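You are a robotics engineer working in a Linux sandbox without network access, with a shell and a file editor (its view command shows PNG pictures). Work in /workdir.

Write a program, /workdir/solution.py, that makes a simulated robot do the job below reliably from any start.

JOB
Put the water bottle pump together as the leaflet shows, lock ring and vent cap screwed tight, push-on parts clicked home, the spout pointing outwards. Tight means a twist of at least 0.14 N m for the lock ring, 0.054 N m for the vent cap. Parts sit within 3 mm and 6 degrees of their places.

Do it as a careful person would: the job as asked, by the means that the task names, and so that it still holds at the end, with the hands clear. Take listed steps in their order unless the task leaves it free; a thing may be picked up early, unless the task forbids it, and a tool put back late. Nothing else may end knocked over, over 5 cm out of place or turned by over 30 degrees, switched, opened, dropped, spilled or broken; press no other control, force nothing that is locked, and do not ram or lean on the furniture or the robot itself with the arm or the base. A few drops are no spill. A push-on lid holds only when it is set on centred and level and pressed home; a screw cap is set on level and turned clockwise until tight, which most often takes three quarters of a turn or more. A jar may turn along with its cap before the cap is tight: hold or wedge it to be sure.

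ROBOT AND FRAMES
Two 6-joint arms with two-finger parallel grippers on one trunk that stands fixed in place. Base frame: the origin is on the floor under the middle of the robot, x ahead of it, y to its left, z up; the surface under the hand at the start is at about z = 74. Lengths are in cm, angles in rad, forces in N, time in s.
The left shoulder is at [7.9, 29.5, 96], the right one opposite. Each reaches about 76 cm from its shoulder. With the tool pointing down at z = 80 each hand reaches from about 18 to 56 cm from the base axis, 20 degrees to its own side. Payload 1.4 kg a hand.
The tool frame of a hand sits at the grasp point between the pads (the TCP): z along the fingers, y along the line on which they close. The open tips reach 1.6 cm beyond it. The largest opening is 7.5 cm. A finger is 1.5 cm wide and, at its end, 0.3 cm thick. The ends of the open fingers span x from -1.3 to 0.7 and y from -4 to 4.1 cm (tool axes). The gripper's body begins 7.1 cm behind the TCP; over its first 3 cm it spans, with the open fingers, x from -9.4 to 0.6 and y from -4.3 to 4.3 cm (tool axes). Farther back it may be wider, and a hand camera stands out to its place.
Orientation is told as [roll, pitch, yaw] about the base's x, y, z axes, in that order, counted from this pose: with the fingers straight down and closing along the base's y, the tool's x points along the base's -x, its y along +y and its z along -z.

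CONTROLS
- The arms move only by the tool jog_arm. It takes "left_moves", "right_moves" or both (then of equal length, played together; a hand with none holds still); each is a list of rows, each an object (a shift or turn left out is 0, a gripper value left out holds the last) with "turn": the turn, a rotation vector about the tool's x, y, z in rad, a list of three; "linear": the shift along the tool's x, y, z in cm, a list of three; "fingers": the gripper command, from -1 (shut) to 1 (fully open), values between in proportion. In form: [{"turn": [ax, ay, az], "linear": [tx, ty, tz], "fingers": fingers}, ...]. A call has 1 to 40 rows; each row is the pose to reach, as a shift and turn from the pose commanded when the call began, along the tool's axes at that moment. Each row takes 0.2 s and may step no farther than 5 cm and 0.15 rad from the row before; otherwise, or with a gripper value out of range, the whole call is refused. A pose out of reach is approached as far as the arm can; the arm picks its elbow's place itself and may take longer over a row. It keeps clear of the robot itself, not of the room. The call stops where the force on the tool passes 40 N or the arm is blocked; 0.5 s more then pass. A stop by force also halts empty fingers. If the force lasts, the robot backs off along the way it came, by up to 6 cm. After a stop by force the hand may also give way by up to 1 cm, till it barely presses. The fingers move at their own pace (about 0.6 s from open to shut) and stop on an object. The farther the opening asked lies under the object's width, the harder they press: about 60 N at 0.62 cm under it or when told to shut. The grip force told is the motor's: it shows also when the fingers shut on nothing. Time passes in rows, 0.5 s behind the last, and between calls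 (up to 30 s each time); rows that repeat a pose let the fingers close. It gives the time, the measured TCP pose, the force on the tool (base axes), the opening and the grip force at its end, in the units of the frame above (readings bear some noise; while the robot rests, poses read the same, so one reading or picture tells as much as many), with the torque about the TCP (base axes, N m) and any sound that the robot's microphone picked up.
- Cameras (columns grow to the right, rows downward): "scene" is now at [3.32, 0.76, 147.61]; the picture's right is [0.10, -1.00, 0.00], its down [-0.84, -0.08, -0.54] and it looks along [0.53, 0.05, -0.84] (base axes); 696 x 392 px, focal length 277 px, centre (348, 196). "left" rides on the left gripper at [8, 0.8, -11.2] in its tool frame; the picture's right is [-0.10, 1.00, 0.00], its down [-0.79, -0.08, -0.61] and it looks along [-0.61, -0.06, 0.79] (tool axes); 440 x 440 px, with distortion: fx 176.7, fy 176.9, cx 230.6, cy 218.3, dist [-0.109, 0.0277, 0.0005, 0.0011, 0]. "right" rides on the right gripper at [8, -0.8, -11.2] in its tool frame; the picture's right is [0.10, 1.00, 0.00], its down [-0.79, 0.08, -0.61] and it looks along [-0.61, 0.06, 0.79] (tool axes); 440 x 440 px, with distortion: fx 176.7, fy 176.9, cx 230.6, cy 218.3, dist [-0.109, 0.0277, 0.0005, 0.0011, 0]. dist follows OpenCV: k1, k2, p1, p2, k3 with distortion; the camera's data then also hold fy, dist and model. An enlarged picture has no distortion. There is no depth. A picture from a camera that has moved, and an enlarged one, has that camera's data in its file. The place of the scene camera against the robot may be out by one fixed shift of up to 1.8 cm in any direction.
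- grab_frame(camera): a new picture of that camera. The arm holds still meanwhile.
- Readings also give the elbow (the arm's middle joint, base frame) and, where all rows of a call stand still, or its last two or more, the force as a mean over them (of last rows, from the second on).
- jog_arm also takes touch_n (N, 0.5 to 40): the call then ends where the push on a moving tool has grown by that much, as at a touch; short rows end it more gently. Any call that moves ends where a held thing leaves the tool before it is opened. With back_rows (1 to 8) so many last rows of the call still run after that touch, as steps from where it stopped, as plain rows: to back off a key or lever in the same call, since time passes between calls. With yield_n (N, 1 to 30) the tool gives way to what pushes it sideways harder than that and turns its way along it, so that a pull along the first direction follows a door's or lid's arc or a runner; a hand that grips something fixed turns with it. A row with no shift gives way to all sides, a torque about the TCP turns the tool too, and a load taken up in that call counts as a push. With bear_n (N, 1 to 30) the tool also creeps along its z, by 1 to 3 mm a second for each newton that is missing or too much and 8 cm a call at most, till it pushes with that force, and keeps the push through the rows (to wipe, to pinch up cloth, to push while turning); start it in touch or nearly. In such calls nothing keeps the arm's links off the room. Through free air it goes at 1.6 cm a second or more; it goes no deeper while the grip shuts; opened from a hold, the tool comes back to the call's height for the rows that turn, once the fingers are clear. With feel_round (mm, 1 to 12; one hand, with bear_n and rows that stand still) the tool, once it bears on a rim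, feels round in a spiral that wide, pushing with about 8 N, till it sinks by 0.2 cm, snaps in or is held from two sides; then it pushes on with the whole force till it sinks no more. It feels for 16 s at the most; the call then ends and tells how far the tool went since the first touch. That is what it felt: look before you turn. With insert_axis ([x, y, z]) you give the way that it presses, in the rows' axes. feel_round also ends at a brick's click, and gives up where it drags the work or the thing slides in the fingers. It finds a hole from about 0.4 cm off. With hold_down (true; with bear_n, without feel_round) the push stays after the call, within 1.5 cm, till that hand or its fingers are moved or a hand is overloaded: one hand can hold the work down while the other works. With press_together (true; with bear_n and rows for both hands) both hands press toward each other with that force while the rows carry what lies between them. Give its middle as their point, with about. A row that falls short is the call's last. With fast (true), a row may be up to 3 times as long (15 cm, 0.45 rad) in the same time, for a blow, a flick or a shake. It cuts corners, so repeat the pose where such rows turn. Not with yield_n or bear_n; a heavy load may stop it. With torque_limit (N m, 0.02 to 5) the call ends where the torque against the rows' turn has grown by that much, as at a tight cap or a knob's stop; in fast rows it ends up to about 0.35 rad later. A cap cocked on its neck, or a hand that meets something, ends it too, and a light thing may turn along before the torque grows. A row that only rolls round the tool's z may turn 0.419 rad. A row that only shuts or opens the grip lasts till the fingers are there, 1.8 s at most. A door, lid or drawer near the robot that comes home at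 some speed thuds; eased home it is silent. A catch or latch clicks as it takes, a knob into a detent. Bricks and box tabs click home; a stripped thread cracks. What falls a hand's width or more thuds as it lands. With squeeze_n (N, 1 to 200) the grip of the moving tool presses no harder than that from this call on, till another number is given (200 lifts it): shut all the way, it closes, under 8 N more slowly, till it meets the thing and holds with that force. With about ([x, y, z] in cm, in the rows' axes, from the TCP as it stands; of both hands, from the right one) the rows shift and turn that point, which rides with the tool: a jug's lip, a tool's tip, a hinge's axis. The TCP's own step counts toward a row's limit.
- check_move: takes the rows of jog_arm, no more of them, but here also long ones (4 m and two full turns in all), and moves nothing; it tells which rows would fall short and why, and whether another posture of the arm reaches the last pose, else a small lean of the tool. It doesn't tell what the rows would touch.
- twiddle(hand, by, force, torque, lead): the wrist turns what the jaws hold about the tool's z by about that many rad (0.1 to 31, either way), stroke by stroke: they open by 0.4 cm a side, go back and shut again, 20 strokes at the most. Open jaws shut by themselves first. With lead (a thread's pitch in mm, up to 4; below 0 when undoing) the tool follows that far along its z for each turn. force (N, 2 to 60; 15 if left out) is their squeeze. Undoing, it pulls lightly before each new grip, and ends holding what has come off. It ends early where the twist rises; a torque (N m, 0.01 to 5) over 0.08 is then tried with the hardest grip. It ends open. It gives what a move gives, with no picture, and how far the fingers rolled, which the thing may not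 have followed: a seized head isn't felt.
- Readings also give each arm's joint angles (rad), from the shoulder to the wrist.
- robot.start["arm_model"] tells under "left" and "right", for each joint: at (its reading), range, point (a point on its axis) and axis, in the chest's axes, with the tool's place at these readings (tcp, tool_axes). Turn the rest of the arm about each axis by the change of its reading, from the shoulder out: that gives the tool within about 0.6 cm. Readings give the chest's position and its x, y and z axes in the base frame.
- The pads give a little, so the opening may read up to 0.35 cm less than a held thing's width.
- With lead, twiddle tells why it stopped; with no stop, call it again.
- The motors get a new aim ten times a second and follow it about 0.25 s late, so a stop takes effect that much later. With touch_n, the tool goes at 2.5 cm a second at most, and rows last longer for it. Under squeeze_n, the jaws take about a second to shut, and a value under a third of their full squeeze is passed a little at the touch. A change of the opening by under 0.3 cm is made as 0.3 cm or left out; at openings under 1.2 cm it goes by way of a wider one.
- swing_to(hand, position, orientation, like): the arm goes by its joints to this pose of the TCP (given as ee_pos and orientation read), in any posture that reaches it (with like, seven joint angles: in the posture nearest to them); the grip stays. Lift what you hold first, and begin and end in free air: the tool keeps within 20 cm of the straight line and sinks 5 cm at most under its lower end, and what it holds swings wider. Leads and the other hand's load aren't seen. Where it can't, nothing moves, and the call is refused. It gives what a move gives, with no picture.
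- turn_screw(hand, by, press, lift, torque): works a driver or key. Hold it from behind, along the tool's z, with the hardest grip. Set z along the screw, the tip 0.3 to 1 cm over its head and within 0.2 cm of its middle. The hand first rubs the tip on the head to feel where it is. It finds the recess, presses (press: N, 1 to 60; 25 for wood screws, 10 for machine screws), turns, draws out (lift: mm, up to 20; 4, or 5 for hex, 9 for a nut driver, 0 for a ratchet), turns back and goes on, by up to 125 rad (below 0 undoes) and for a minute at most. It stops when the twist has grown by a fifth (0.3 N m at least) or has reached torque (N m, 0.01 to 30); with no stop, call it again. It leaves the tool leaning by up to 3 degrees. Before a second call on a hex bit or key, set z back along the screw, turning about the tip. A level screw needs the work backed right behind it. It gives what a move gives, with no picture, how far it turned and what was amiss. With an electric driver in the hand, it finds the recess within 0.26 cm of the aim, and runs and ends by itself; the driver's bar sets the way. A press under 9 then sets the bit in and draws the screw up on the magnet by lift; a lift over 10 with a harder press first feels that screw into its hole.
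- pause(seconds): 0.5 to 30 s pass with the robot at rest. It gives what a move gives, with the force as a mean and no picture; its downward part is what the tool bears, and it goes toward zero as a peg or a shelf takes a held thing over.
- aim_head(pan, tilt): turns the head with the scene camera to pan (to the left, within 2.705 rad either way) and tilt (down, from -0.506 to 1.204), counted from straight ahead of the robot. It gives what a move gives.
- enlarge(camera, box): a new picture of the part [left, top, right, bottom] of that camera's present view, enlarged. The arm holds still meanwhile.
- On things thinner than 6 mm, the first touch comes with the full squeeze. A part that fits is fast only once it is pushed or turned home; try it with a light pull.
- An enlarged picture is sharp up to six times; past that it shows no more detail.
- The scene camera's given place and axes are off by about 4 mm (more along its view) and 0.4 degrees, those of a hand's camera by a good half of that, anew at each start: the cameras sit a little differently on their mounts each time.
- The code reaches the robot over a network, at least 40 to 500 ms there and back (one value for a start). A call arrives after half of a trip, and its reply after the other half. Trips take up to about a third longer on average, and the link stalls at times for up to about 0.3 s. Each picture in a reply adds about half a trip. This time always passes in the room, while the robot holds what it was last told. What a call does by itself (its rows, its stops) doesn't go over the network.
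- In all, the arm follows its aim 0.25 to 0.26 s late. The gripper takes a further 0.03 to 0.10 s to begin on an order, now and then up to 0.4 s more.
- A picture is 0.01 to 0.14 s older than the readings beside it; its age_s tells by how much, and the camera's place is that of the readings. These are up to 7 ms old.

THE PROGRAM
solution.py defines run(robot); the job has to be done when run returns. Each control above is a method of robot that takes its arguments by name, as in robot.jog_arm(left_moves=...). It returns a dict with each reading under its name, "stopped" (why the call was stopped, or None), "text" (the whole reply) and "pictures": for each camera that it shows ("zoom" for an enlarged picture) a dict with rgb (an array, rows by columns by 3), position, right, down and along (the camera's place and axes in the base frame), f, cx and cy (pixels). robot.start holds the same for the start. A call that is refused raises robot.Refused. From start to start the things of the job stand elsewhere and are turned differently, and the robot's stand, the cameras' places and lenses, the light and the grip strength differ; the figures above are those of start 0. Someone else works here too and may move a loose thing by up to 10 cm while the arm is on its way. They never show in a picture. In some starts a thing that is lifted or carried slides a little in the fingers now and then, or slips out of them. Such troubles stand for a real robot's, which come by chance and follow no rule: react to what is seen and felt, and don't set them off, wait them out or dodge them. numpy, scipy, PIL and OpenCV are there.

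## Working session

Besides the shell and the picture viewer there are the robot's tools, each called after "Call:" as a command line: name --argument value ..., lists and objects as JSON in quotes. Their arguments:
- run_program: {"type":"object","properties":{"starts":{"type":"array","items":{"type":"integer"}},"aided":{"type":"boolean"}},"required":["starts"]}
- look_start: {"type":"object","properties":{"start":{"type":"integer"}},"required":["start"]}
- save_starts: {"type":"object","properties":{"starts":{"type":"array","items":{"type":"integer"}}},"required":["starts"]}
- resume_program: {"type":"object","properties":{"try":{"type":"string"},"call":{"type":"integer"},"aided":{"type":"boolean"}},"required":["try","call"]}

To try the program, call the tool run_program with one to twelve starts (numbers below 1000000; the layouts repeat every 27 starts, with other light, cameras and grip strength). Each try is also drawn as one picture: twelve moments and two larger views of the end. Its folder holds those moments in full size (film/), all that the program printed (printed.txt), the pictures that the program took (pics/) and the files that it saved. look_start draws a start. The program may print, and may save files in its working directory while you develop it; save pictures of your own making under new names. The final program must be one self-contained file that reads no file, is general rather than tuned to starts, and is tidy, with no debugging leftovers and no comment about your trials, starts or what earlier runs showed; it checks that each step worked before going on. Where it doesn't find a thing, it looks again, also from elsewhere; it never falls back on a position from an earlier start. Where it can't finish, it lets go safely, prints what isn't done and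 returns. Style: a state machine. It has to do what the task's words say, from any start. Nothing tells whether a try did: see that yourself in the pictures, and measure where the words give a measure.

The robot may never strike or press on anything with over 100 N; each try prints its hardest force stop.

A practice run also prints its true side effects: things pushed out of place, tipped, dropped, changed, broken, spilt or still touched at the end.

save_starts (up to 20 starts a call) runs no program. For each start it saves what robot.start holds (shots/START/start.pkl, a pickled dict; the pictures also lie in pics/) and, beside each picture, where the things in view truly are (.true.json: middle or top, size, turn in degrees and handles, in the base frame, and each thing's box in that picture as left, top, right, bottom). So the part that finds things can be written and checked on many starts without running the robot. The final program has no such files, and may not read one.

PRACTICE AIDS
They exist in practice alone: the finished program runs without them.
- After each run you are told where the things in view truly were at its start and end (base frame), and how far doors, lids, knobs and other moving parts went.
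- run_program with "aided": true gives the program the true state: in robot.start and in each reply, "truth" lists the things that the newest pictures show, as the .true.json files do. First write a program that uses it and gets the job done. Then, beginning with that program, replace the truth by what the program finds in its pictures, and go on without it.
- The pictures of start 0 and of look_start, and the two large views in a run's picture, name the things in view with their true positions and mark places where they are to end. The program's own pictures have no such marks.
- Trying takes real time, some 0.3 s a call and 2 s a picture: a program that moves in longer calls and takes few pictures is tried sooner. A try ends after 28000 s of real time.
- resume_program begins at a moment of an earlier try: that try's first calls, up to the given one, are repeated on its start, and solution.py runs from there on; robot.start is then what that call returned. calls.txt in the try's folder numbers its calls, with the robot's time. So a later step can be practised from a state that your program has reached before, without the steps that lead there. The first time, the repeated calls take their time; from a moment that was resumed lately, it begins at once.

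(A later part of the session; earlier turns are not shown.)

View /workdir/tmp/m.png

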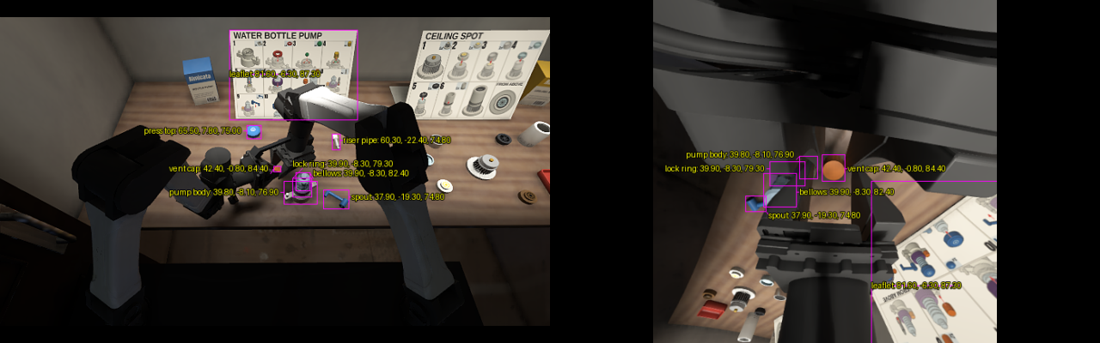

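```bash
cd /workdir && wc -l src/* exp/dev.py && cat src/c_parts.py src/f_belief.py
```

```text
   102 src/a_geometry.py
   161 src/b_shapes.py
   142 src/c_parts.py
   141 src/d_fit.py
    65 src/e_chain.py
   145 src/f_belief.py
   299 src/g_arm.py
   344 src/h_sight.py
   149 src/i_plan.py
   215 src/j_hands.py
   262 src/k_bench.py
   252 src/l_fit.py
   160 src/m_job.py
   118 exp/dev.py
  2555 total


# ---------------------------------------------------------------- the parts of the pump
# A part's frame has its origin in the middle of its foot and z up as it sits in the pump.
# The body's x runs along its outlet arm, the spout's x along its tube.

OUTLET, VENT = 5.03, -4.83
DISH_FLOOR = 0.4
NECK, PUMP_TOP = 5.79, 12.0     # the heights of the body's rim and of the bellows' stem
BELLOWS_TOP = 6.0               # the height of the bellows' shoulder
LIP, LIP_RADIUS = 1.55, 1.91    # the height and the inner radius of the lock ring's lip
TUBE = 2.02 * EZ        # where the spout's tube meets its axis
TIPPED = rot(EY * np.pi / 2)


class Kind:
    """What is known of a part beforehand.

    colour: log(red / green) and log(blue / green), less those of the table top.
    bulk: upright cylinders (x, foot, top, radius) that enclose it.
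    width, hold, squeeze: the grip's width, the height of the TCP over its foot, and the grip's force.
    seat: its place in the body's frame. entry: the height over that at which it is set on.
    facing: the hand's yaws in the body's frame that keep clear of the pump, each with its leeway.
    brace: the end of the pump (1 outlet, -1 vent) that the other hand holds meanwhile; lean keeps clear of that hand.
    thread: how far it sinks while it is screwed on.
    lying: its other resting poses.
    """

    def __init__(self, name, colour, shape, bulk, width, hold, squeeze=30, seat=(0, 0, 0), entry=0.0,
                 facing=((0, np.pi),), brace=0, lean=0.0, thread=0.0, lying=(), round_=True):
        self.name, self.colour, self.shape, self.bulk = name, np.array(colour), shape, np.array(bulk, float)
        self.width, self.hold, self.squeeze, self.seat, self.entry = width, hold, squeeze, pose(seat), entry
        self.facing, self.brace, self.lean, self.thread = facing, brace, lean, thread
        self.lying, self.round = list(lying), round_
        rim = np.array([heading(a) for a in np.arange(12) * np.pi / 6])
        self.skin = np.vstack([r * rim + (x, 0, z) for x, z0, z1, r in bulk
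                               for z in np.linspace(z0, z1, 2 + int((z1 - z0) / 1.5))])
        self.middle = (self.skin.min(0) + self.skin.max(0)) / 2
        self.radius = np.linalg.norm(self.skin - self.middle, axis=1).max()
        self.height, self.across = self.skin[:, 2].max(), np.ptp(self.skin[:, 1])

    def allows(self, yaw):
        return any(abs(wrap(yaw - middle)) <= leeway for middle, leeway in self.facing)


def on_side(height, slope=0.0):
    return pose(height * EZ, rot(EY * slope) @ TIPPED)


def on_head(height):
    return pose(height * EZ, DOWN)


BODY = Kind(
    "pump body", (-0.165, 0.115),
    [Turned([(0, 0, 0), (3.42, 0, .5), (3.22, 2.57, 1), (2.47, 3.39, .6), (2.47, 5.68, .5), (2.4, 5.79, .5),
             (2.16, 5.79, .3), (2.09, 5.67, .7), (2.09, 3.96, .7), (.84, 3.96, .7), (.84, 5.39, 1), (.69, 5.39, .6),
             (.44, 5.08, 1), (.44, 3, 0), (0, 3, 0)]),
     Turned([(.46, 3.37, .4), (.46, 4.59, .5), (.32, 4.8, .5), (0, 4.8, 0)], pose(OUTLET * EX)),
     Turned([(.36, 3.16, .2), (.36, 4.2, .2), (.28, 4.32, .4), (0, 4.32, 0)], pose(VENT * EX), outline=0.3),
     *rounded_bar(2, 5.9, .88, 1.39, 3.37, .3), *rounded_bar(-2, -5.59, .77, 1.78, 3.16, .3)],
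    [(0, 0, 2.9, 3.4), (0, 2.9, 5.8, 2.47), (3.9, 1.4, 3.4, .9), (OUTLET, 1.4, 3.4, 1), (OUTLET, 3.4, 4.8, .46),
     (-3.8, 1.8, 3.2, .8), (VENT, 1.8, 3.2, .9), (VENT, 3.2, 4.4, .4)],
    width=4.9, hold=5.6, facing=((0, 0.3), (np.pi, 0.3)), round_=False)
SEAL = Kind(
    "seal ring", (0.55, -0.05),
    [Turned([(1.2, 0, 0), (1.9, 0, .2), (2, .1, .5), (2, .7, .8), (1.9, .8, .4), (1.2, .8, .4), (1.1, .7, .8),
             (1.1, .1, .6), (1.2, 0, 0)])],
    [(0, 0, .8, 2)], width=4.0, hold=1.85, squeeze=3, seat=(0, 0, 4.0), entry=1.6)
BALL = Kind(
    "valve ball", (-0.55, -0.08), [Ball((0, 0, .8), .8)],
    [(0, 0, 1.6, .8)], width=1.6, hold=1.95, squeeze=12, seat=(0, 0, 5.01))
DISH = Kind(
    "dish", (-0.17, 0.11),
    [Turned([(0, 0, 0), (1.9, 0, 0), (2.7, .92, .7), (2.6, 1.05, .7), (0, DISH_FLOOR, 0)], outline=0)],
    [(0, 0, 1.05, 2.7)], width=5.4, hold=2.0)
CAGE = Kind(
    "valve cage", (-0.02, -0.57),
    [Turned([(.9, 0, 0), (1.29, 0, .6), (1.29, .8, .4), (1.2, .81, 0), (1.2, 2.19, 0), (1.29, 2.2, .4),
             (1.29, 2.5, .3), (1.2, 2.6, .8), (0, 2.6, 0)])],
    [(0, 0, 2.6, 1.3)], width=2.58, hold=3.1, seat=(0, 0, 4.85), entry=0.6, lying=[on_side(1.29), on_head(2.6)])
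BELLOWS = Kind(
    "bellows", (-0.28, 0.225),
    [Turned([(0, 0, 0), (2.01, 0, .5), (2.01, .96, 1), (1.3, .97, 0),
             *[corner for i in range(6) for corner in ((1.3, 1.13 + .81 * i, 0), (1.86, 1.535 + .81 * i, .6))],
             (1.59, 5.99, .5), (.9, 6.2, .6), (.9, 7, .8), (.72, 7.2, .6), (0, 7.2, 0)])],
    [(0, 0, 1, 2.02), (0, 1, 6, 1.86), (0, 6, 7.2, .9)],
    width=3.7, hold=3.7, squeeze=12, seat=(0, 0, 4.8), entry=2.3, lying=[on_side(2.03, 0.035)])
RING = Kind(
    "lock ring", (0.11, 0.52),
    [Turned([(2.5, 0, 0), (2.9, 0, .5), (2.9, 1.78, 0), (2.835, 1.88, 1), (1.91, 1.88, 1), (1.91, 1.55, .5),
             (2.5, 1.54, 0), (2.5, 0, 0)], outline=0.6)],
    [(0, 0, 1.9, 2.9)], width=5.8, hold=2.15, squeeze=60, seat=(0, 0, 4.36), entry=4.3,
    brace=1, thread=0.9, lying=[on_side(2.9), on_head(1.88)])
CAP = Kind(
    "vent cap", (0.23, -0.37),
    [Turned([(0, 0, 0), (1.1, 0, .5), (1.1, 1.5, 0), (1.05, 1.6, 1), (0, 1.6, 0)], outline=0.6)],
    [(0, 0, 1.6, 1.1)], width=2.2, hold=2.05, seat=(VENT, 0, 3.2), entry=0.7,
    facing=((np.pi, 0.55),), brace=1, lean=-0.2, thread=0.4, lying=[on_side(1.1), on_head(1.6)])
PIPE = Kind(
    "riser pipe", (-0.17, 0.12),
    [Turned([(0, 1.4, 0), (.49, 1.39, 0), (.49, .1, .4), (.6, 0, .5), (.955, 0, 1), (.955, 1.6, .6), (.705, 1.8, .8),
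             (.705, 4.8, .8), (.465, 4.81, .3), (.465, 5.8, .4), (.31, 6, .6), (0, 6, 0)])],
    [(0, 0, 1.7, .96), (0, 1.7, 4.8, .71), (0, 4.8, 6, .47)],
    width=1.41, hold=4.9, seat=(OUTLET, 0, 3.38), entry=0.9, facing=((0, 0.7),), brace=-1,
    lying=[on_side(1.08, 0.078)])
SPOUT = Kind(
    "spout", (-0.45, 0.42),
    [Turned([(0, 1.4, 0), (.48, 1.39, 0), (.48, .15, .3), (.62, 0, .5), (.955, 0, 1), (.955, 2.62, .6),
             (.71, 2.82, .5), (0, 2.82, 0)]),
     Turned([(.5, 0, 0), (.5, 6.05, 0)], pose(TUBE, TIPPED)),
     Turned([(0, 0, 0), (.52, 0, 1), (.61, 2.38, .3), (.44, 2.64, .5), (0, 2.64, 0)], pose(6.05 * EX))],
    [(0, 0, 2.82, .96), (1.7, 1.5, 2.5, .5), (3, 1.5, 2.5, .5), (4.4, 1.5, 2.5, .5), (6.05, 0, 2.64, .6)],
    width=1.91, hold=2.3, seat=(OUTLET, 0, 8.18), entry=0.8, brace=-1, lean=0.14, round_=False,
    lying=[pose(0.955 * EZ, rot(EY * 0.057) @ rot(EX * s * np.pi / 2)) for s in (1, -1)])
TOP = Kind(
    "press top", (-0.62, 0.485),
    [Turned([(0, 0, 0), (2.6, 0, .6), (2.6, 1.5, 1), (2.1, 1.95, .6), (.85, 1.95, 1), (.68, 1.95, 1), (.28, 1.95, 1),
             (0, 1.95, 0)])],
    [(0, 0, 1.95, 2.6)], width=5.2, hold=1.9, seat=(0, 0, 11.0), entry=0.5,
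    facing=((0, 0.8), (np.pi, 0.8)), lying=[on_side(2.6), on_head(1.95)])
STEPS = [SEAL, BALL, CAGE, BELLOWS, RING, CAP, PIPE, SPOUT, TOP]


# ---------------------------------------------------------------- the hand, in its tool frame

OPENING = 7.5
TIP = 1.6
FINGER = np.array([(1.45, -0.55, 0.3), (0.4, -1.5, 0.48), (-1.25, -2.8, 0.76), (-3, -5.2, 1.4), (-4.4, -7.5, 1.95),
                   (-5.4, -9.4, 2.35), (-6.5, -9.4, 2.35)])     # z, far edge in x, thickness
FINGER_EDGE = 0.7                                               # the edge on the camera's side
FINGERTIPS = [Wire([(-2.74, s * 3.8, -1.23), (-.52, s * 3.75, 1.37), (.64, s * 3.75, 1.37), (.64, s * 4.01, 1.37),
                    (.64, s * 4.49, -1.25), (.64, s * 5.17, -3.2)]) for s in (-1, 1)]
FINGER_HULLS = {s: [Hull([(x, s * y, z + 0.05) for z, far, thick in rows for x in (far - 0.07, FINGER_EDGE + 0.03)
                          for y in (-0.05, thick + 0.07)]) for rows in (FINGER[:3], FINGER[2:])] for s in (-1, 1)}
PALM = [Hull([(x, y, z) for x in (-9.4, 0.7) for y in (-4.2, 4.2) for z in (-8.5, -6.1)])]
FINGER_BEADS = np.array([(x, t / 2, min(z + 0.15, TIP - t / 2), t / 2) for z, far, t in FINGER[:-1]
                         for x in np.linspace(far + t / 2, FINGER_EDGE - t / 2, 2 + int(-far / 1.3))])
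HAND_BEADS = np.array([*[(x, y, -7.4, 1.3) for x in (-8.2, -5.7, -3.2, -0.6) for y in (-3, 0, 3)],
                       (-4.4, 0, -10.5, 3.2), (-4.4, 0, -13.5, 3.2), (-8.2, 0, -9.5, 1.5), (-4.4, 0, -16.6, 4.2),
                       (1, 0, -11, 0.7), (3, 0, -11, 0.7), (5, 0, -11, 0.7)])
BULKY_BEADS = len(HAND_BEADS) + 10      # those of the hand, its camera and the arm's links


# ---------------------------------------------------------------- what is believed about the scene

def lever(origin, point):
    """How a shift and a turn about origin appear at point."""
    x, y, z = point - origin
    A = np.eye(6)
    A[:3, 3:] = [[0, z, -y], [-z, 0, x], [y, -x, 0]]
    return A


def twice(R):
    A = np.zeros((6, 6))
    A[:3, :3] = A[3:, 3:] = R
    return A


def variance(*sigmas):
    return np.diag(np.square(np.hstack(sigmas)))


class Belief:
    """A Kalman filter over the errors of the arms, the scene camera and the parts' poses.

    Each owner of errors has correct(step), and terms(point), which tells how they move that point."""

    def __init__(self):
        self.slots, self.cov = {}, np.zeros((0, 0))

    def start(self, owner, cov):
        if owner not in self.slots:
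            self.slots[owner] = np.arange(len(cov)) + len(self.cov)
            self.cov = np.pad(self.cov, (0, len(cov)))
        self.fade(owner, np.zeros(len(cov)), cov)

    def fade(self, owner, keep, noise):
        slot = self.slots[owner]
        self.cov[slot] *= keep[:, None]
        self.cov[:, slot] *= keep
        self.cov[np.ix_(slot, slot)] += noise

    def rows(self, thing, against, point):
        """How all errors show in the pose of one thing against another."""
        H = np.zeros((6, len(self.cov)))
        for sign, source in ((1, thing), (-1, against)):
            for owner, block in source.terms(point):
                H[:, self.slots[owner]] += sign * block
        return H

    def update(self, H, info, pull):
        """Takes in a measurement, given by its information matrix and that times its residual."""
        PH = self.cov @ H.T
        gain = PH @ np.linalg.inv(np.eye(6) + info @ H @ PH)
        step = gain @ pull
        self.cov -= gain @ info @ PH.T
        self.cov = (self.cov + self.cov.T) / 2
        for owner, slot in self.slots.items():
            owner.correct(step[slot])


class Part:
    """A part and its pose: on the table, or in the frame of the hand or the body that carries it."""

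    def __init__(self, kind, belief):
        self.kind, self.belief = kind, belief
        self.local, self.parent, self.fitted = None, None, []

    @property
    def pose(self):
        return self.local if self.parent is None else self.parent.pose @ self.local

    @property
    def known(self):
        return self.local is not None and getattr(self.parent, "known", True)

    @property
    def loose(self):
        """Whether it stands about, on the table or on the pump, neither carried nor counted as fitted."""
        on_part = isinstance(self.parent, Part) and self.parent.loose and self not in self.parent.fitted
        return self.local is not None and (self.parent is None or on_part)

    @property
    def middle(self):
        return apply(self.pose, self.kind.middle)

    @property
    def upright(self):
        return self.pose[2, 2] > 0.97

    def put(self, T, parent, cov):
        self.attach(T if parent is None else inv(parent.pose) @ T, parent, cov)

    def attach(self, local, parent, cov):
        self.forget()
        self.parent, self.local = parent, local
        self.belief.start(self, cov)

    def forget(self):
        if isinstance(self.parent, Part) and self in self.parent.fitted:
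            self.parent.fitted.remove(self)
        self.parent = self.local = None

    def rest(self, T, within=0.3):
        """Stands or lies on the table at about T."""
        exact = 0.003 if abs(T[2, 2]) > 0.97 else 0.02
        self.put(T, None, variance(within, within, 3 * exact + 0.02, exact, exact, min(within / 5, 0.3)))

    def loosen(self, cov):
        self.belief.fade(self, np.ones(6), cov)

    def correct(self, step):
        if self.local is not None:
            if self.kind is BALL:       # only its middle matters
                step = np.r_[step[:3] + cross(step[3:], self.local[:3, :3] @ BALL.middle), 0, 0, 0]
            self.local = nudged(self.local, step)

    def terms(self, point):
        block = lever(self.pose[:3, 3], point)
        if self.parent is None:
            return [(self, block)]
        return [(self, block @ twice(self.parent.pose[:3, :3])), *self.parent.terms(point)]

    def members(self):
        """Its kind and the kinds of the parts fitted to it, with their poses in its frame."""
        return [(self.kind, np.eye(4))] + [(part.kind, part.local) for part in self.fitted]

    def bears(self, kind):
        return any(part.kind is kind for part in self.fitted)

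    def shapes(self):
        return [(kind.shape, at) for kind, at in self.members()]

    def skin(self):
        return np.vstack([apply(at, kind.skin) for kind, at in self.members()])

    def columns(self):
        """Upright columns (x, y, radius, top) that cover it."""
        T = self.pose
        if not self.upright:
            p = apply(T, self.skin())
            return np.c_[p[:, :2], np.full(len(p), 0.2), p[:, 2]]
        tops = np.vstack([np.c_[apply(T @ at, np.c_[k.bulk[:, 0], 0 * k.bulk[:, 0], k.bulk[:, 2]]), k.bulk[:, 3]]
                          for k, at in self.members()])
        return tops[:, [0, 1, 3, 2]]
```

```bash
cd /workdir && cat src/g_arm.py
```

```text
# ---------------------------------------------------------------- moving an arm
# The joints are soft springs with friction: a joint comes to rest a lag short of its aim.
# All moves are therefore made in joint space, with the aim led by that lag.

STIFFNESS = np.array([80, 80, 80, 10, 10, 10]) * 100.0          # N cm / rad
RUN_UP = np.array([0.008, 0.04, 0.018, 0.025, 0.025, 0.025])    # a joint is set finely from this far back
EASE = np.array([0.003, 0, 0.008, 0.017, 0.009, 0.008])         # and then its aim is eased off, so that it stays
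HOVER = 0.03                                                    # the shoulder's turn for the last descent
LAG = np.array([[7, 29, 11, 25, 20, 15], [7, 29, 23, 25, 20, 15]]) / 1000      # going back, going forward
SLACK = np.array([0.0008, 0.0008, 0.001, 0.002, 0.002, 0.002])


class Setback(Exception):
    """Something didn't go as planned, and the step has to be taken up again."""


class Link:
    """The robot; every reply updates both arms, and a click that is heard is noted."""

    def __init__(self, robot):
        self.robot, self.arms, self.clicked = robot, [], False

    def call(self, name, **arguments):
        reply = getattr(self.robot, name)(**arguments)
        if "left_ee_pos" in reply:
            self.clicked |= bool(re.search("heard:.*(snap|click)", reply["text"]))
            for arm in self.arms:
                arm.read(reply)
        return reply


class Arm:
    """An arm with its gripper and camera. q are the joints as read, aim as commanded, pose is the true tool pose."""

    def __init__(self, link, side, belief):
        start = link.robot.start
        self.link, self.side, self.belief, self.chain = link, side, belief, Chain(start, side)
        self.sign = 1 if side == "left" else -1
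        self.way = np.array([1, 1, 1, -1, 1, 1])
        self.lag = LAG.copy()
        # Joint offsets, backlash, sag, passing slack, the base's pose and the tool's.
        self.errors = np.r_[np.zeros(6), [-0.002, -0.001, -0.001, -0.004, -0.004, -0.004], np.zeros(21)]
        belief.start(self, variance([0.03] * 6, [0.002] * 6, [0.006] * 3, SLACK, [0.4] * 3, [0.008] * 3,
                                    [0.25] * 3, [0.006] * 3))
        self.q = self.aim = np.array(start[side + "_joint angles"])[REAL_JOINTS]
        self.read(start)
        self.aim, self.strain, self.aim_known = self.q.copy(), np.zeros(6), True
        self.load, self.grasp, self.held_width, self.mount_error = None, None, 0.0, np.eye(4)
        self.lens = {key: value for key, value in start["pictures"][side].items() if key != "rgb"}
        self.mount, self.wood = inv(self.reading) @ camera_frame(self.lens), np.zeros(3)
        self.home = np.array([-0.35, -0.15, 1.75, 1.2, np.pi / 2, 0])
        link.arms.append(self)

    # ------------------------------------------------------------ where it is

    def read(self, reply):
        def own(name):
            return np.array(reply[f"{self.side}_{name}"], float)
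        self.reading = pose(own("ee_pos"), Rotation.from_euler("xyz", own("orientation")).as_matrix() @ DOWN)
        q = self.chain.inverse(self.reading)
        coarse = own("joint angles")[REAL_JOINTS]
        q = coarse if q is None or abs(q - coarse).max() > 0.02 else q
        keep = np.ones(len(self.errors))
        keep[15:21] = np.exp(-np.sqrt(abs(q - self.q)))
        self.errors *= keep
        self.belief.fade(self, keep, variance(np.zeros(15), SLACK * np.sqrt(1 - keep[15:21] ** 2), np.zeros(12)))
        self.q, self.width, self.grip_force = q, float(own("width")), float(own("grip_force"))
        self.wrench = np.r_[own("ft_force"), 100 * own("ft_torque")]

    def joint_terms(self, q, play):
        """How the first 21 errors turn the joints."""
        pitch = np.cumsum(q[1:4])
        arms = np.sin(pitch + np.angle(self.chain.links)) * (1, 1, 0.8)
        sag = np.zeros((6, 3))
        sag[1:4] = np.diag(np.cumsum(arms[::-1])[::-1])
        return np.c_[np.eye(6), np.diag(play), sag, np.eye(6)]

    def ends(self):
        base = pose(self.chain.points[0])
        return nudged(base, self.errors[21:27]) @ inv(base), nudged(np.eye(4), self.errors[27:])

    @property
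    def play(self):
        return np.tanh((self.aim - self.q) / 0.006)

    def pose_at(self, q, play=None):
        base, tool = self.ends()
        return base @ self.chain.forward(q + self.joint_terms(q, self.way if play is None else play) @ self.errors[:21]) @ tool

    @property
    def pose(self):
        return self.pose_at(self.q, self.play)

    def joints_for(self, T, room=0.06):
        """The joints, as read, that put the tool at T; None if it can't get there."""
        base, tool = self.ends()
        q = self.chain.inverse(inv(base) @ T @ inv(tool))
        if q is not None:
            q = q - self.joint_terms(q, self.way) @ self.errors[:21]
            if self.chain.room(q) >= room:
                return q
        return None

    def terms(self, point):
        T = self.pose
        joints = self.chain.jacobian(self.q + self.errors[:6], point) @ self.joint_terms(self.q, self.play)
        return [(self, np.c_[joints, lever(self.chain.points[0], point), lever(T[:3, 3], point) @ twice(T[:3, :3])])]

    def correct(self, step):
        self.errors += step

    def believed(self, told=None):
        """Where the hand's camera truly is, given where the robot says it is."""
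        return self.pose @ inv(self.mount_error) @ (self.mount if told is None else inv(self.reading) @ told)

    def beads(self, q=None, width=None, own_view=False):
        """Spheres that cover the arm: the fingers first, then the hand and the links."""
        q, width = self.q if q is None else q, self.width if width is None else width
        T, points, _ = self.chain.unfold(q + self.joint_terms(q, self.way) @ self.errors[:21])
        base, tool = self.ends()
        fingers = FINGER_BEADS + (0, width / 2, 0, 0)
        lens = np.zeros((0, 4)) if own_view else [np.r_[self.mount[:3, 3], 1.8]]
        hand = np.vstack([fingers, fingers * (1, -1, 1, 1), HAND_BEADS, lens])
        links = [np.r_[points[i] + s * (points[i + 1] - points[i]), 4.2] for i in (1, 2) for s in (0.25, 0.5, 0.75, 1)]
        links = np.array([*links, np.r_[points[4], 3.8]])
        return np.vstack([np.c_[apply(base @ T @ tool, hand[:, :3]), hand[:, 3]],
                          np.c_[apply(base, links[:, :3]), links[:, 3]]])

    def screens(self, own_view):
        """The arm as shapes that hide things from a camera."""
        T = self.pose
        rest = self.beads(own_view=own_view)[2 * len(FINGER_BEADS) + 12:]
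        return [*[(FINGER_HULLS[s], T @ pose(s * self.width / 2 * EY)) for s in (-1, 1)], (PALM, T),
                ([Beads(rest)], np.eye(4))]

    # ------------------------------------------------------------ commands

    def send(self, aims, width=None, **options):
        """Takes the aim through these joint angles, a row or more for each. Tells why it stopped, if it did."""
        path, last = [], self.aim
        for aim in aims:
            step = gap(self.chain.forward(aim), self.chain.forward(last))
            count = 1 + int(max(norm(step[:3]) / 3.6, norm(step[3:]) / 0.125, abs(aim - last).max() / 0.14))
            path += [last + (aim - last) * (i + 1) / count for i in range(count)]
            last = aim
        fingers = {} if width is None else {"fingers": float(np.clip(2 * width / OPENING - 1, -1, 1))}
        for first in range(0, len(path), 40):
            back = inv(self.chain.forward(self.aim))
            poses = [back @ self.chain.forward(aim) for aim in path[first:first + 40]]
            rows = [{"linear": T[:3, 3].tolist(), "turn": rotvec(T[:3, :3]).tolist(), **fingers} for T in poses]
            self.aim = path[first:first + 40][-1].copy()
            reply = self.link.call("jog_arm", **{self.side + "_moves": rows}, **options)
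            short = re.search(r"short by ([\d.]+) cm and ([\d.]+) rad", reply["text"])
            trouble = reply["stopped"] or (short and (float(short[1]) > 0.3 or float(short[2]) > 0.12) and short[0])
            if trouble:
                self.aim, self.aim_known = self.q + self.strain / 2, False
                return trouble
        return None

    def run(self, aims, width=None, **options):
        trouble = self.send(aims, width, **options)
        if trouble:
            raise Setback(f"the {self.side} arm stopped: {trouble}")

    def lead(self, way):
        """The lag of each joint when it goes that way."""
        return np.where(way > 0, self.lag[1], -self.lag[0]) * (way != 0)

    def learn_lag(self, aim, way):
        for j in np.flatnonzero(way):
            at = int(way[j] > 0), j
            self.lag[at] += 0.6 * (np.clip((aim[j] - self.q[j]) * way[j], 0, 2 * LAG[at]) - self.lag[at])

    def follow(self, path, width=None, strains=None, **options):
        """Takes the joints themselves through these angles; strains are their deflections by a push."""
        aims, last = [], self.q
        lead = np.clip(self.aim - self.q - self.strain, -self.lag[0] - 0.005, self.lag[1] + 0.005)
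        for q, strain in zip(path, strains or [np.zeros(6)] * len(path)):
            going = abs(q - last) > 0.002
            lead = np.where(going, self.lead(np.sign(q - last)), lead)
            if abs(q - last).max() > 0.12:
                aims.append(last + lead + 0.15 * (q - last))
            aims.append(q + lead + strain)
            last, self.strain = q, strain
        self.run(aims, width, **options)

    def strain_for(self, q, point, force):
        """The deflection of the joints that pushes down at point with this force."""
        return -force * self.chain.jacobian(q + self.errors[:6], point)[2] / STIFFNESS

    def find_aim(self):
        """After a stop the commanded pose is unknown; a move to an absolute pose, in free air, settles it."""
        if not self.aim_known or self.chain.bend(self.q) < 0:
            self.aim, self.strain = self.q.copy(), np.zeros(6)
            self.aim[1:4] += max(0.3 - self.chain.bend(self.q), 0) * np.array([-0.6, 1, -0.4])
            T = self.chain.forward(self.aim)
            self.link.call("swing_to", hand=self.side, position=T[:3, 3].tolist(),
                           orientation=Rotation.from_matrix(T[:3, :3] @ DOWN).as_euler("xyz").tolist(),
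                           like=np.insert(self.aim, 2, 0).tolist())
            self.aim_known = True

    def line(self, T, step=1.2):
        """The joints along the straight way from here to T; None if part of it is out of reach."""
        here = self.pose
        d = gap(T, here)
        count = 1 + int(max(norm(d[:3]) / step, norm(d[3:]) / 0.1))
        path = [self.joints_for(nudged(here, d * (i + 1) / count), room=0.03) for i in range(count)]
        return None if any(q is None for q in path) else path

    def slide_to(self, T, width=None, step=1.2, **options):
        path = self.line(T, step)
        if path is None:
            raise Setback(f"the {self.side} arm can't go straight there")
        self.follow(path, width, **options)

    def set_joints(self, target, chosen):
        """Sets the chosen joints finely: each steps back and comes up from its usual side."""
        way = self.way * chosen
        behind = (target - self.q) * way > np.minimum(RUN_UP, 0.025)
        back = np.where(behind, self.q + self.lead(way), target - way * RUN_UP + self.lead(-way))
        back = np.where(chosen, back, self.aim)
        end = np.where(chosen, target + self.lead(way), self.aim)
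        self.run([back, back, back, (back + end) / 2, end, end, end, end - way * EASE])
        self.learn_lag(end, way)

    def nearest(self, T, point, chosen, weights):
        """The joints that come nearest to T when only the chosen ones turn, and the weighted miss at point."""
        local, q = apply(inv(T), point), self.q.copy()
        play = np.where(chosen, self.way, self.play)
        for _ in range(4):
            here = self.pose_at(q, play)
            miss = weights * np.r_[point - apply(here, local), gap(T, here)[3:]]
            J = weights[:, None] * self.chain.jacobian(q + self.errors[:6], apply(here, local))[:, chosen]
            q[chosen] += np.linalg.lstsq(J, miss, rcond=None)[0]
        return q, miss

    def hover(self, T, point, within=0.08, tilt=0.02, turn=0.05, height=HOVER):
        """Stands so that the shoulder alone, coming down, takes the tool to T. Tells if it had to move."""
        weights = 1 / np.array([within, within, within, tilt, tilt, turn])
        for attempt in range(7):
            for joints, enough in (([1], 1.0), ([0, 1, 3], 0.7), ([0, 1, 3, 4, 5], 0.7), (range(6), np.inf)):
                chosen = np.isin(range(6), joints)
                q, miss = self.nearest(T, point, chosen, weights)
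                if max(norm(miss[:3]), norm(miss[3:5]), abs(miss[5])) < enough * (1 + 0.1 * attempt):
                    break
            if abs(q - self.q).max() > 0.35 or self.chain.room(q) < 0.02 or self.chain.bend(q) < 0.15:
                raise Setback(f"the {self.side} arm can't be set there")
            q[1] -= height
            chosen &= abs(q - self.q) > 0.0004
            chosen[1] = abs(q[1] - self.q[1]) > 0.3 * height
            if not chosen.any():
                return attempt > 0
            self.set_joints(q, chosen)
        return True

    def descend(self, T, point):
        """Comes down from hovering, by the shoulder alone, till point is at its height or touches."""
        shoulder = np.arange(6) == 1

        def missing():
            return self.nearest(T, point, shoulder, np.array([0, 0, 1, 0, 0, 0]))[0][1] - self.q[1]

        end = np.where(shoulder, self.q + missing() + max(self.lag[1, 1], 0.024), self.aim)
        self.run([(self.aim + end) / 2, end])
        for _ in range(2):
            if missing() > 0.003:
                self.run([self.aim + shoulder * (missing() + 0.002)])

    def sink(self, T, point, depth):
        """Goes straight down the line of T by depth, by the shoulder and the wrist alone."""
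        top = apply(self.pose @ inv(T), point)[2] - point[2]
        moving, weights = np.isin(range(6), [1, 3]), np.array([1, 1, 3, 0, 0, 0])
        heights = top - np.linspace(0, depth, 1 + int(np.ceil(depth / 0.3)))[1:]
        self.follow([self.nearest(lifted(T, h), point + h * EZ, moving, weights)[0] for h in heights])

    def bear(self, point, force):
        """Pushes straight down at point, from where it is, and keeps pushing."""
        rest = self.q + self.lead(self.way) * (0, 1, 0, 0.5, 0, 0)
        self.strain = self.strain_for(self.q, point, force)
        self.run([rest + share * self.strain for share in (0.2, 0.4, 0.6, 0.8, 0.9, 1, 1, 1)])

    def relax(self, width=None):
        strain, self.strain = self.strain, np.zeros(6)
        self.run([self.q + share * strain for share in (0.7, 0.35, 0)], width)

    def circle(self, centre, lean, yaws, press=0.0):
        """Turns the hand through these yaws, its fingertips round centre, pressing down meanwhile."""
        path = [self.joints_for(tip_at(centre, tool_axes(yaw, lean)), 0.03) for yaw in yaws]
        if any(q is None for q in path):
            raise Setback(f"the {self.side} arm can't turn there")
        self.follow(path, strains=[self.strain_for(q, centre, press * min(1, (i + 1) / 2)) for i, q in enumerate(path)])

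    def open(self, width):
        self.run([self.aim] * 2, min(width, OPENING))

    def shut(self, force):
        self.run([self.aim] * 3, 0, squeeze_n=force)
```

```bash
cd /workdir && cat src/l_fit.py
```

```text
# ---------------------------------------------------------------- fitting parts

PUSH_ON = (CAGE, PIPE, SPOUT, TOP)
PUSHES = (16, 24, 30, 34)               # N
TIGHT = {RING: 0.14, CAP: 0.054}        # N m
THREAD_TURN = 6 * np.pi
SLIPPING_GRIP = 23                      # N; the pads slip on a tight ring or cap before its thread suffers


class Fitter(Bench):
    """Sets parts on the pump, pushes them home and screws them tight."""

    holder = None       # the arm that holds the pump
    turned = 0.0        # how far the part that was set on last has been turned

    def look_at_both(self, camera, part):
        seen = self.sight.look(camera, self.body, least=0.45)
        return self.sight.look(camera, part, least=0.45) and seen

    def inspect(self, arm, part):
        """Looks at a part on the pump from where the hand is, and with the hand clear. Tells if it was seen."""
        seen = False
        if norm(arm.pose[:3, 3] - part.middle) < 8:
            seen = self.look_at_both(arm, part)
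            self.withdraw(arm)
        elif self.view([arm], part.middle, 22.0) is None:
            raise Setback(f"the {part.kind.name} can't be looked at")
        return self.look_at_both(arm, part) or seen

    def off_seat(self, part):
        """How far the part is beside and above its seat, and how far it is tilted or turned."""
        T = inv(self.body.pose @ part.kind.seat) @ part.pose
        if part.kind is BALL:
            return norm(apply(T, BALL.middle)[:2]), (apply(T, BALL.middle) - BALL.middle)[2], 0.0
        return norm(T[:2, 3]), T[2, 3], angle_between(T[:3, 2], EZ) if part.kind.round else norm(rotvec(T[:3, :3]))

    # ------------------------------------------------------------ holding the pump

    def hold(self, helper, kind):
        """Stands the fingertips on the table, either side of one of the pump's arms, and grips that arm."""
        if self.holder is None:
            grasp = self.holding(helper, kind, self.body.pose)
            self.reach(self.body, grasp)
            self.holder, helper.grasp = helper, grasp
            helper.bear(apply(helper.pose, (FINGER_EDGE, 0, TIP)), 12)
            helper.shut(200)
            self.body.loosen(variance(0.2, 0.2, 0, 0, 0, 0.05))
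            if abs(helper.width - grasp.width) > 0.4:
                raise Setback("the pump isn't held")

    def let_go(self):
        helper, self.holder = self.holder, None
        if helper is not None:
            helper.open(helper.grasp.opening)
            helper.relax()
            self.body.loosen(variance(0.2, 0.2, 0, 0, 0, 0.04))
            self.lift(helper, helper.grasp.rise)

    # ------------------------------------------------------------ setting a part on

    def approach(self, arm):
        """Brings what the hand holds over its seat. Returns its seated pose in the body's frame."""
        part = arm.load
        room = self.work_room(arm, part.kind, self.body.pose)
        ways = room and list(self.approaches(room, part.kind, inv(part.local), self.body.pose))
        if not ways:
            raise Setback(f"the {part.kind.name} can't be fitted as it is held")
        place = min(ways, key=lambda way: way[0])[1]
        self.travel(arm, arm.joints_for(lifted(self.body.pose @ place, part.kind.entry + 4) @ inv(part.local), 0.03))
        return place

    def land(self, arm, target):
        """Lands the held part at the pose that target() gives from the latest pictures."""
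        part = arm.load
        tilt, turn = (0.2, 0.2) if part.kind is BALL else (0.02, 0.05 if part.kind.round else 0.015)

        def look():
            if not self.sight.look(arm, self.body, least=0.45):
                raise Lost(self.body)
            self.check_load(arm)
            if not self.sight.look(arm, part, least=0.45):
                raise Setback(f"the {part.kind.name} can't be seen in the hand")

        look()
        arm.slide_to(lifted(target(), 1.5) @ inv(part.local))
        for attempt in range(5):
            T = target()
            if not arm.hover(T @ inv(part.local), T[:3, 3], 0.05 + 0.02 * attempt, tilt, turn) and attempt:
                break
            look()
            if attempt == 0:
                self.look_at_both(self.sight.head, part)
        T = target()
        arm.descend(T @ inv(part.local), T[:3, 3])

    def lower(self, arm, place, height):
        """Sinks the held part, along the line of its seat, to this height over it."""
        part, T = arm.load, self.body.pose @ place
        for _ in range(4):
            depth = self.off_seat(part)[1] - height
            if depth > 0.1:
                middle = lifted(T, height + max(depth - 1.3, 0))
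                arm.sink(middle @ inv(part.local), middle[:3, 3], min(depth, 1.3))

    def push(self, arm, point, forces=PUSHES):
        """Pushes down harder and harder, until something clicks home."""
        for force in forces:
            if not self.link.clicked:
                arm.bear(point, force)
                arm.relax()

    def hook(self, arm, place):
        """Passes the lock ring's lip over the bellows, which it only just clears.

        The tilted ring dips its low edge beside the bellows' top, is drawn against it, and levels about that edge."""
        ring, bellows = arm.load, self.parts[BELLOWS]
        side = arm.chain.axes[0, 2] * unit(cross(EZ, bellows.middle - arm.chain.points[0]))

        def edge(past, depth):
            return apply(bellows.pose, BELLOWS_TOP * EZ) + (past - LIP_RADIUS) * side - depth * EZ

        def target(tilt, past, depth):
            level = (self.body.pose @ place)[:3, :3]
            R = rot(tilt * cross(side, EZ)) @ level
            return pose(edge(past, depth) - R @ level.T @ (LIP * EZ - LIP_RADIUS * side), R)

        def joints(tilt, past, depth, *moving):
            return arm.nearest(target(tilt, past, depth) @ inv(ring.local), edge(past, depth), np.isin(range(6), moving),
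                               np.array([1, 1, 0.3, 5, 5, 0]))[0]

        for _ in range(4):
            self.land(arm, lambda: target(0.22, -0.35, 0.22))
            arm.follow([joints(0.22, past, 0.22, 0) for past in (-0.15, 0.05, 0.25, 0.35)]
                       + [joints(tilt, min(0.35, 6 * tilt), 0.4, 0, 3, 4) for tilt in np.linspace(0.2, 0, 11)])
            T = target(0, 0, 0.9)
            arm.sink(T @ inv(ring.local), T[:3, 3], 0.6)
            before = ring.local.copy()
            self.look_at_both(arm, ring)
            if (inv(bellows.pose) @ ring.pose)[2, 3] + LIP < BELLOWS_TOP - 0.45 and norm(gap(ring.local, before)[3:]) < 0.05:
                return
            arm.slide_to(lifted(arm.pose, 2.5))
        raise Setback("the lock ring catches on the bellows")

    def leave(self, arm):
        """Lets the part go where it is on the pump; all but the push-on parts then drop into place."""
        part = arm.load
        T, kind = part.pose, part.kind
        if kind not in PUSH_ON:
            T = lifted(self.body.pose @ kind.seat, kind.thread)
        in_neck = kind is CAGE and apply(inv(self.body.pose) @ arm.pose, TIP * EZ)[2] < NECK + 0.25
        self.release(arm, 0.6 if in_neck else 1.2)      # fingers that open in the neck would jam there
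        part.put(T, self.body, variance(0.12, 0.12, 0.4, 0.06, 0.06, 0.05))

    def set_on(self, arm):
        """Puts what the hand holds on the pump; a push-on part is pushed home."""
        part, self.link.clicked, self.turned = arm.load, False, 0.0
        kind, place = part.kind, self.approach(arm)
        if kind is RING:
            self.hook(arm, place)
            self.lower(arm, place, 1.4)
        else:
            if kind.brace:
                self.hold(self.partner(arm), kind)
            self.land(arm, lambda: lifted(self.body.pose @ place, kind.entry))
        if kind is BELLOWS:
            self.lower(arm, place, 0.0)
        if kind in (*PUSH_ON, CAP):
            self.lower(arm, place, kind.entry - 0.4)
        if kind in PUSH_ON:
            arm.shut(200)
            self.push(arm, part.pose[:3, 3])
        self.leave(arm)

    def press(self, arm, part):
        """Presses on the top of a part that stands proud, with the fingertips; those for the seal straddle the boss."""
        kind, at = part.kind, self.body.pose
        if kind.brace:
            self.hold(self.partner(arm), kind)
        top = (kind.bulk[kind.bulk[:, 0] == 0, 2].max() + max(self.off_seat(part)[1], 0)) * EZ
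        tool = tip_at(top, tool_axes(np.pi, kind.lean))
        ways = list(self.approaches(self.work_room(arm, kind, at) or self.room(arm), kind, tool, at))
        if not ways:
            raise Setback(f"the {kind.name} can't be reached")
        place = min(ways, key=lambda way: way[0] + self.whim * self.chance.random())[1]
        grasp = Grasp(arm, at, at @ place @ tool, 0.0, self.body.columns()[:, 3].max())
        grasp.opening = 2.3 if kind is SEAL else 0.0
        self.reach(self.body, grasp)
        self.push(arm, apply(arm.pose, TIP * EZ), (24, 32, 36) if kind in PUSH_ON else (5,))
        part.attach(kind.seat, self.body, variance(0.12, 0.12, 0.4, 0.06, 0.06, 0.1))

    def centre(self, arm, seal):
        """Shuts the fingers lightly on a seal that hangs on the neck's rim, so that it drops in when they open."""
        at, T = self.body.pose, inv(self.body.pose) @ seal.pose
        overhang = azimuth(at[:3, :3] @ (T[:3, 3] - 2 * T[:3, 2]))
        hands = [tip_at(apply(at, (NECK + 0.2) * EZ), tool_axes(overhang + t))
                 for off in (0, 0.3, -0.3, 0.6, -0.6, 1, -1) for t in (off + np.pi / 2, off - np.pi / 2)]
        room = self.room(arm, [self.body])
        for hand in hands:
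            grasp = Grasp(arm, at, hand, SEAL.width + 0.6, TABLE + NECK + 1)
            if standing(room, grasp, hand) is not None:
                self.reach(self.body, grasp)
                arm.shut(SEAL.squeeze)
                arm.open(grasp.opening)
                seal.attach(SEAL.seat, self.body, variance(0.12, 0.12, 0.6, 0.08, 0.08, 0.1))
                return
        raise Setback("the seal ring can't be reached")

    # ------------------------------------------------------------ screwing

    def stroke(self, arm, part, lean, yaws, grip):
        """Turns back with open fingers, grips the part if asked, turns clockwise and opens. Returns the twist."""
        centre, opening = part.pose[:3, 3] + (part.kind.hold - TIP) * EZ, min(part.kind.width + 1.5, OPENING)
        now = np.mean(yaws) + wrap(tool_yaw(arm.pose) - np.mean(yaws))
        arm.circle(centre, lean, np.linspace(now, yaws[0], 2 + int(abs(now - yaws[0]) / 0.1))[1:])
        if grip:
            arm.shut(SLIPPING_GRIP)
            if abs(arm.width - part.kind.width) > 0.4:
                raise Setback(f"the fingers miss the {part.kind.name}")
        start = tool_yaw(arm.pose)
        arm.circle(centre, lean, [*yaws, *[yaws[-1]] * 3], 3.0 * grip)
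        twist = abs(arm.q - arm.aim)[5] * STIFFNESS[5] / 100
        self.turned += grip * wrap(start - tool_yaw(arm.pose))
        arm.relax(opening)
        return twist

    def point_outwards(self, arm, spout):
        self.hold(self.partner(arm), SPOUT)
        self.reach(self.body, Grasp(arm, self.body.pose, spout.pose @ from_above(SPOUT), SPOUT.width, TABLE + PUMP_TOP))
        yaw = tool_yaw(arm.pose)
        self.stroke(arm, spout, SPOUT.lean, yaw + np.linspace(0, wrap(azimuth(-self.body.pose[:3, 0]) - yaw), 4), True)
        spout.attach(SPOUT.seat, self.body, variance(0.05, 0.05, 0.05, 0.02, 0.02, 0.15))

    def screw(self, arm, part):
        """Turns the ring or cap down its thread, until the twist shows stroke after stroke that it is tight."""
        kind = part.kind
        if self.holder is None:
            self.park(arm)
            self.hold(self.partner(arm), kind)
        grasp, lean, yaws = self.turning(arm, kind, self.body.pose)
        if len(yaws) < 4:
            raise Setback(f"no room to turn the {kind.name}")
        self.reach(self.body, grasp)
        twists = [self.stroke(arm, part, lean, yaws, grip=False) for _ in range(2)]
        while len(twists) < 6 or self.turned < 1.35 * THREAD_TURN:
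            twists.append(self.stroke(arm, part, lean, yaws, grip=True))
            part.local[2, 3] = kind.seat[2, 3] + kind.thread * max(1 - self.turned / THREAD_TURN, 0)
            running = 2 if kind is RING else 3
            if len(twists) > 4 and self.turned > THREAD_TURN:
                if min(twists[-running:]) > np.median(twists[:-running]) + 1.5 * TIGHT[kind]:
                    return
```

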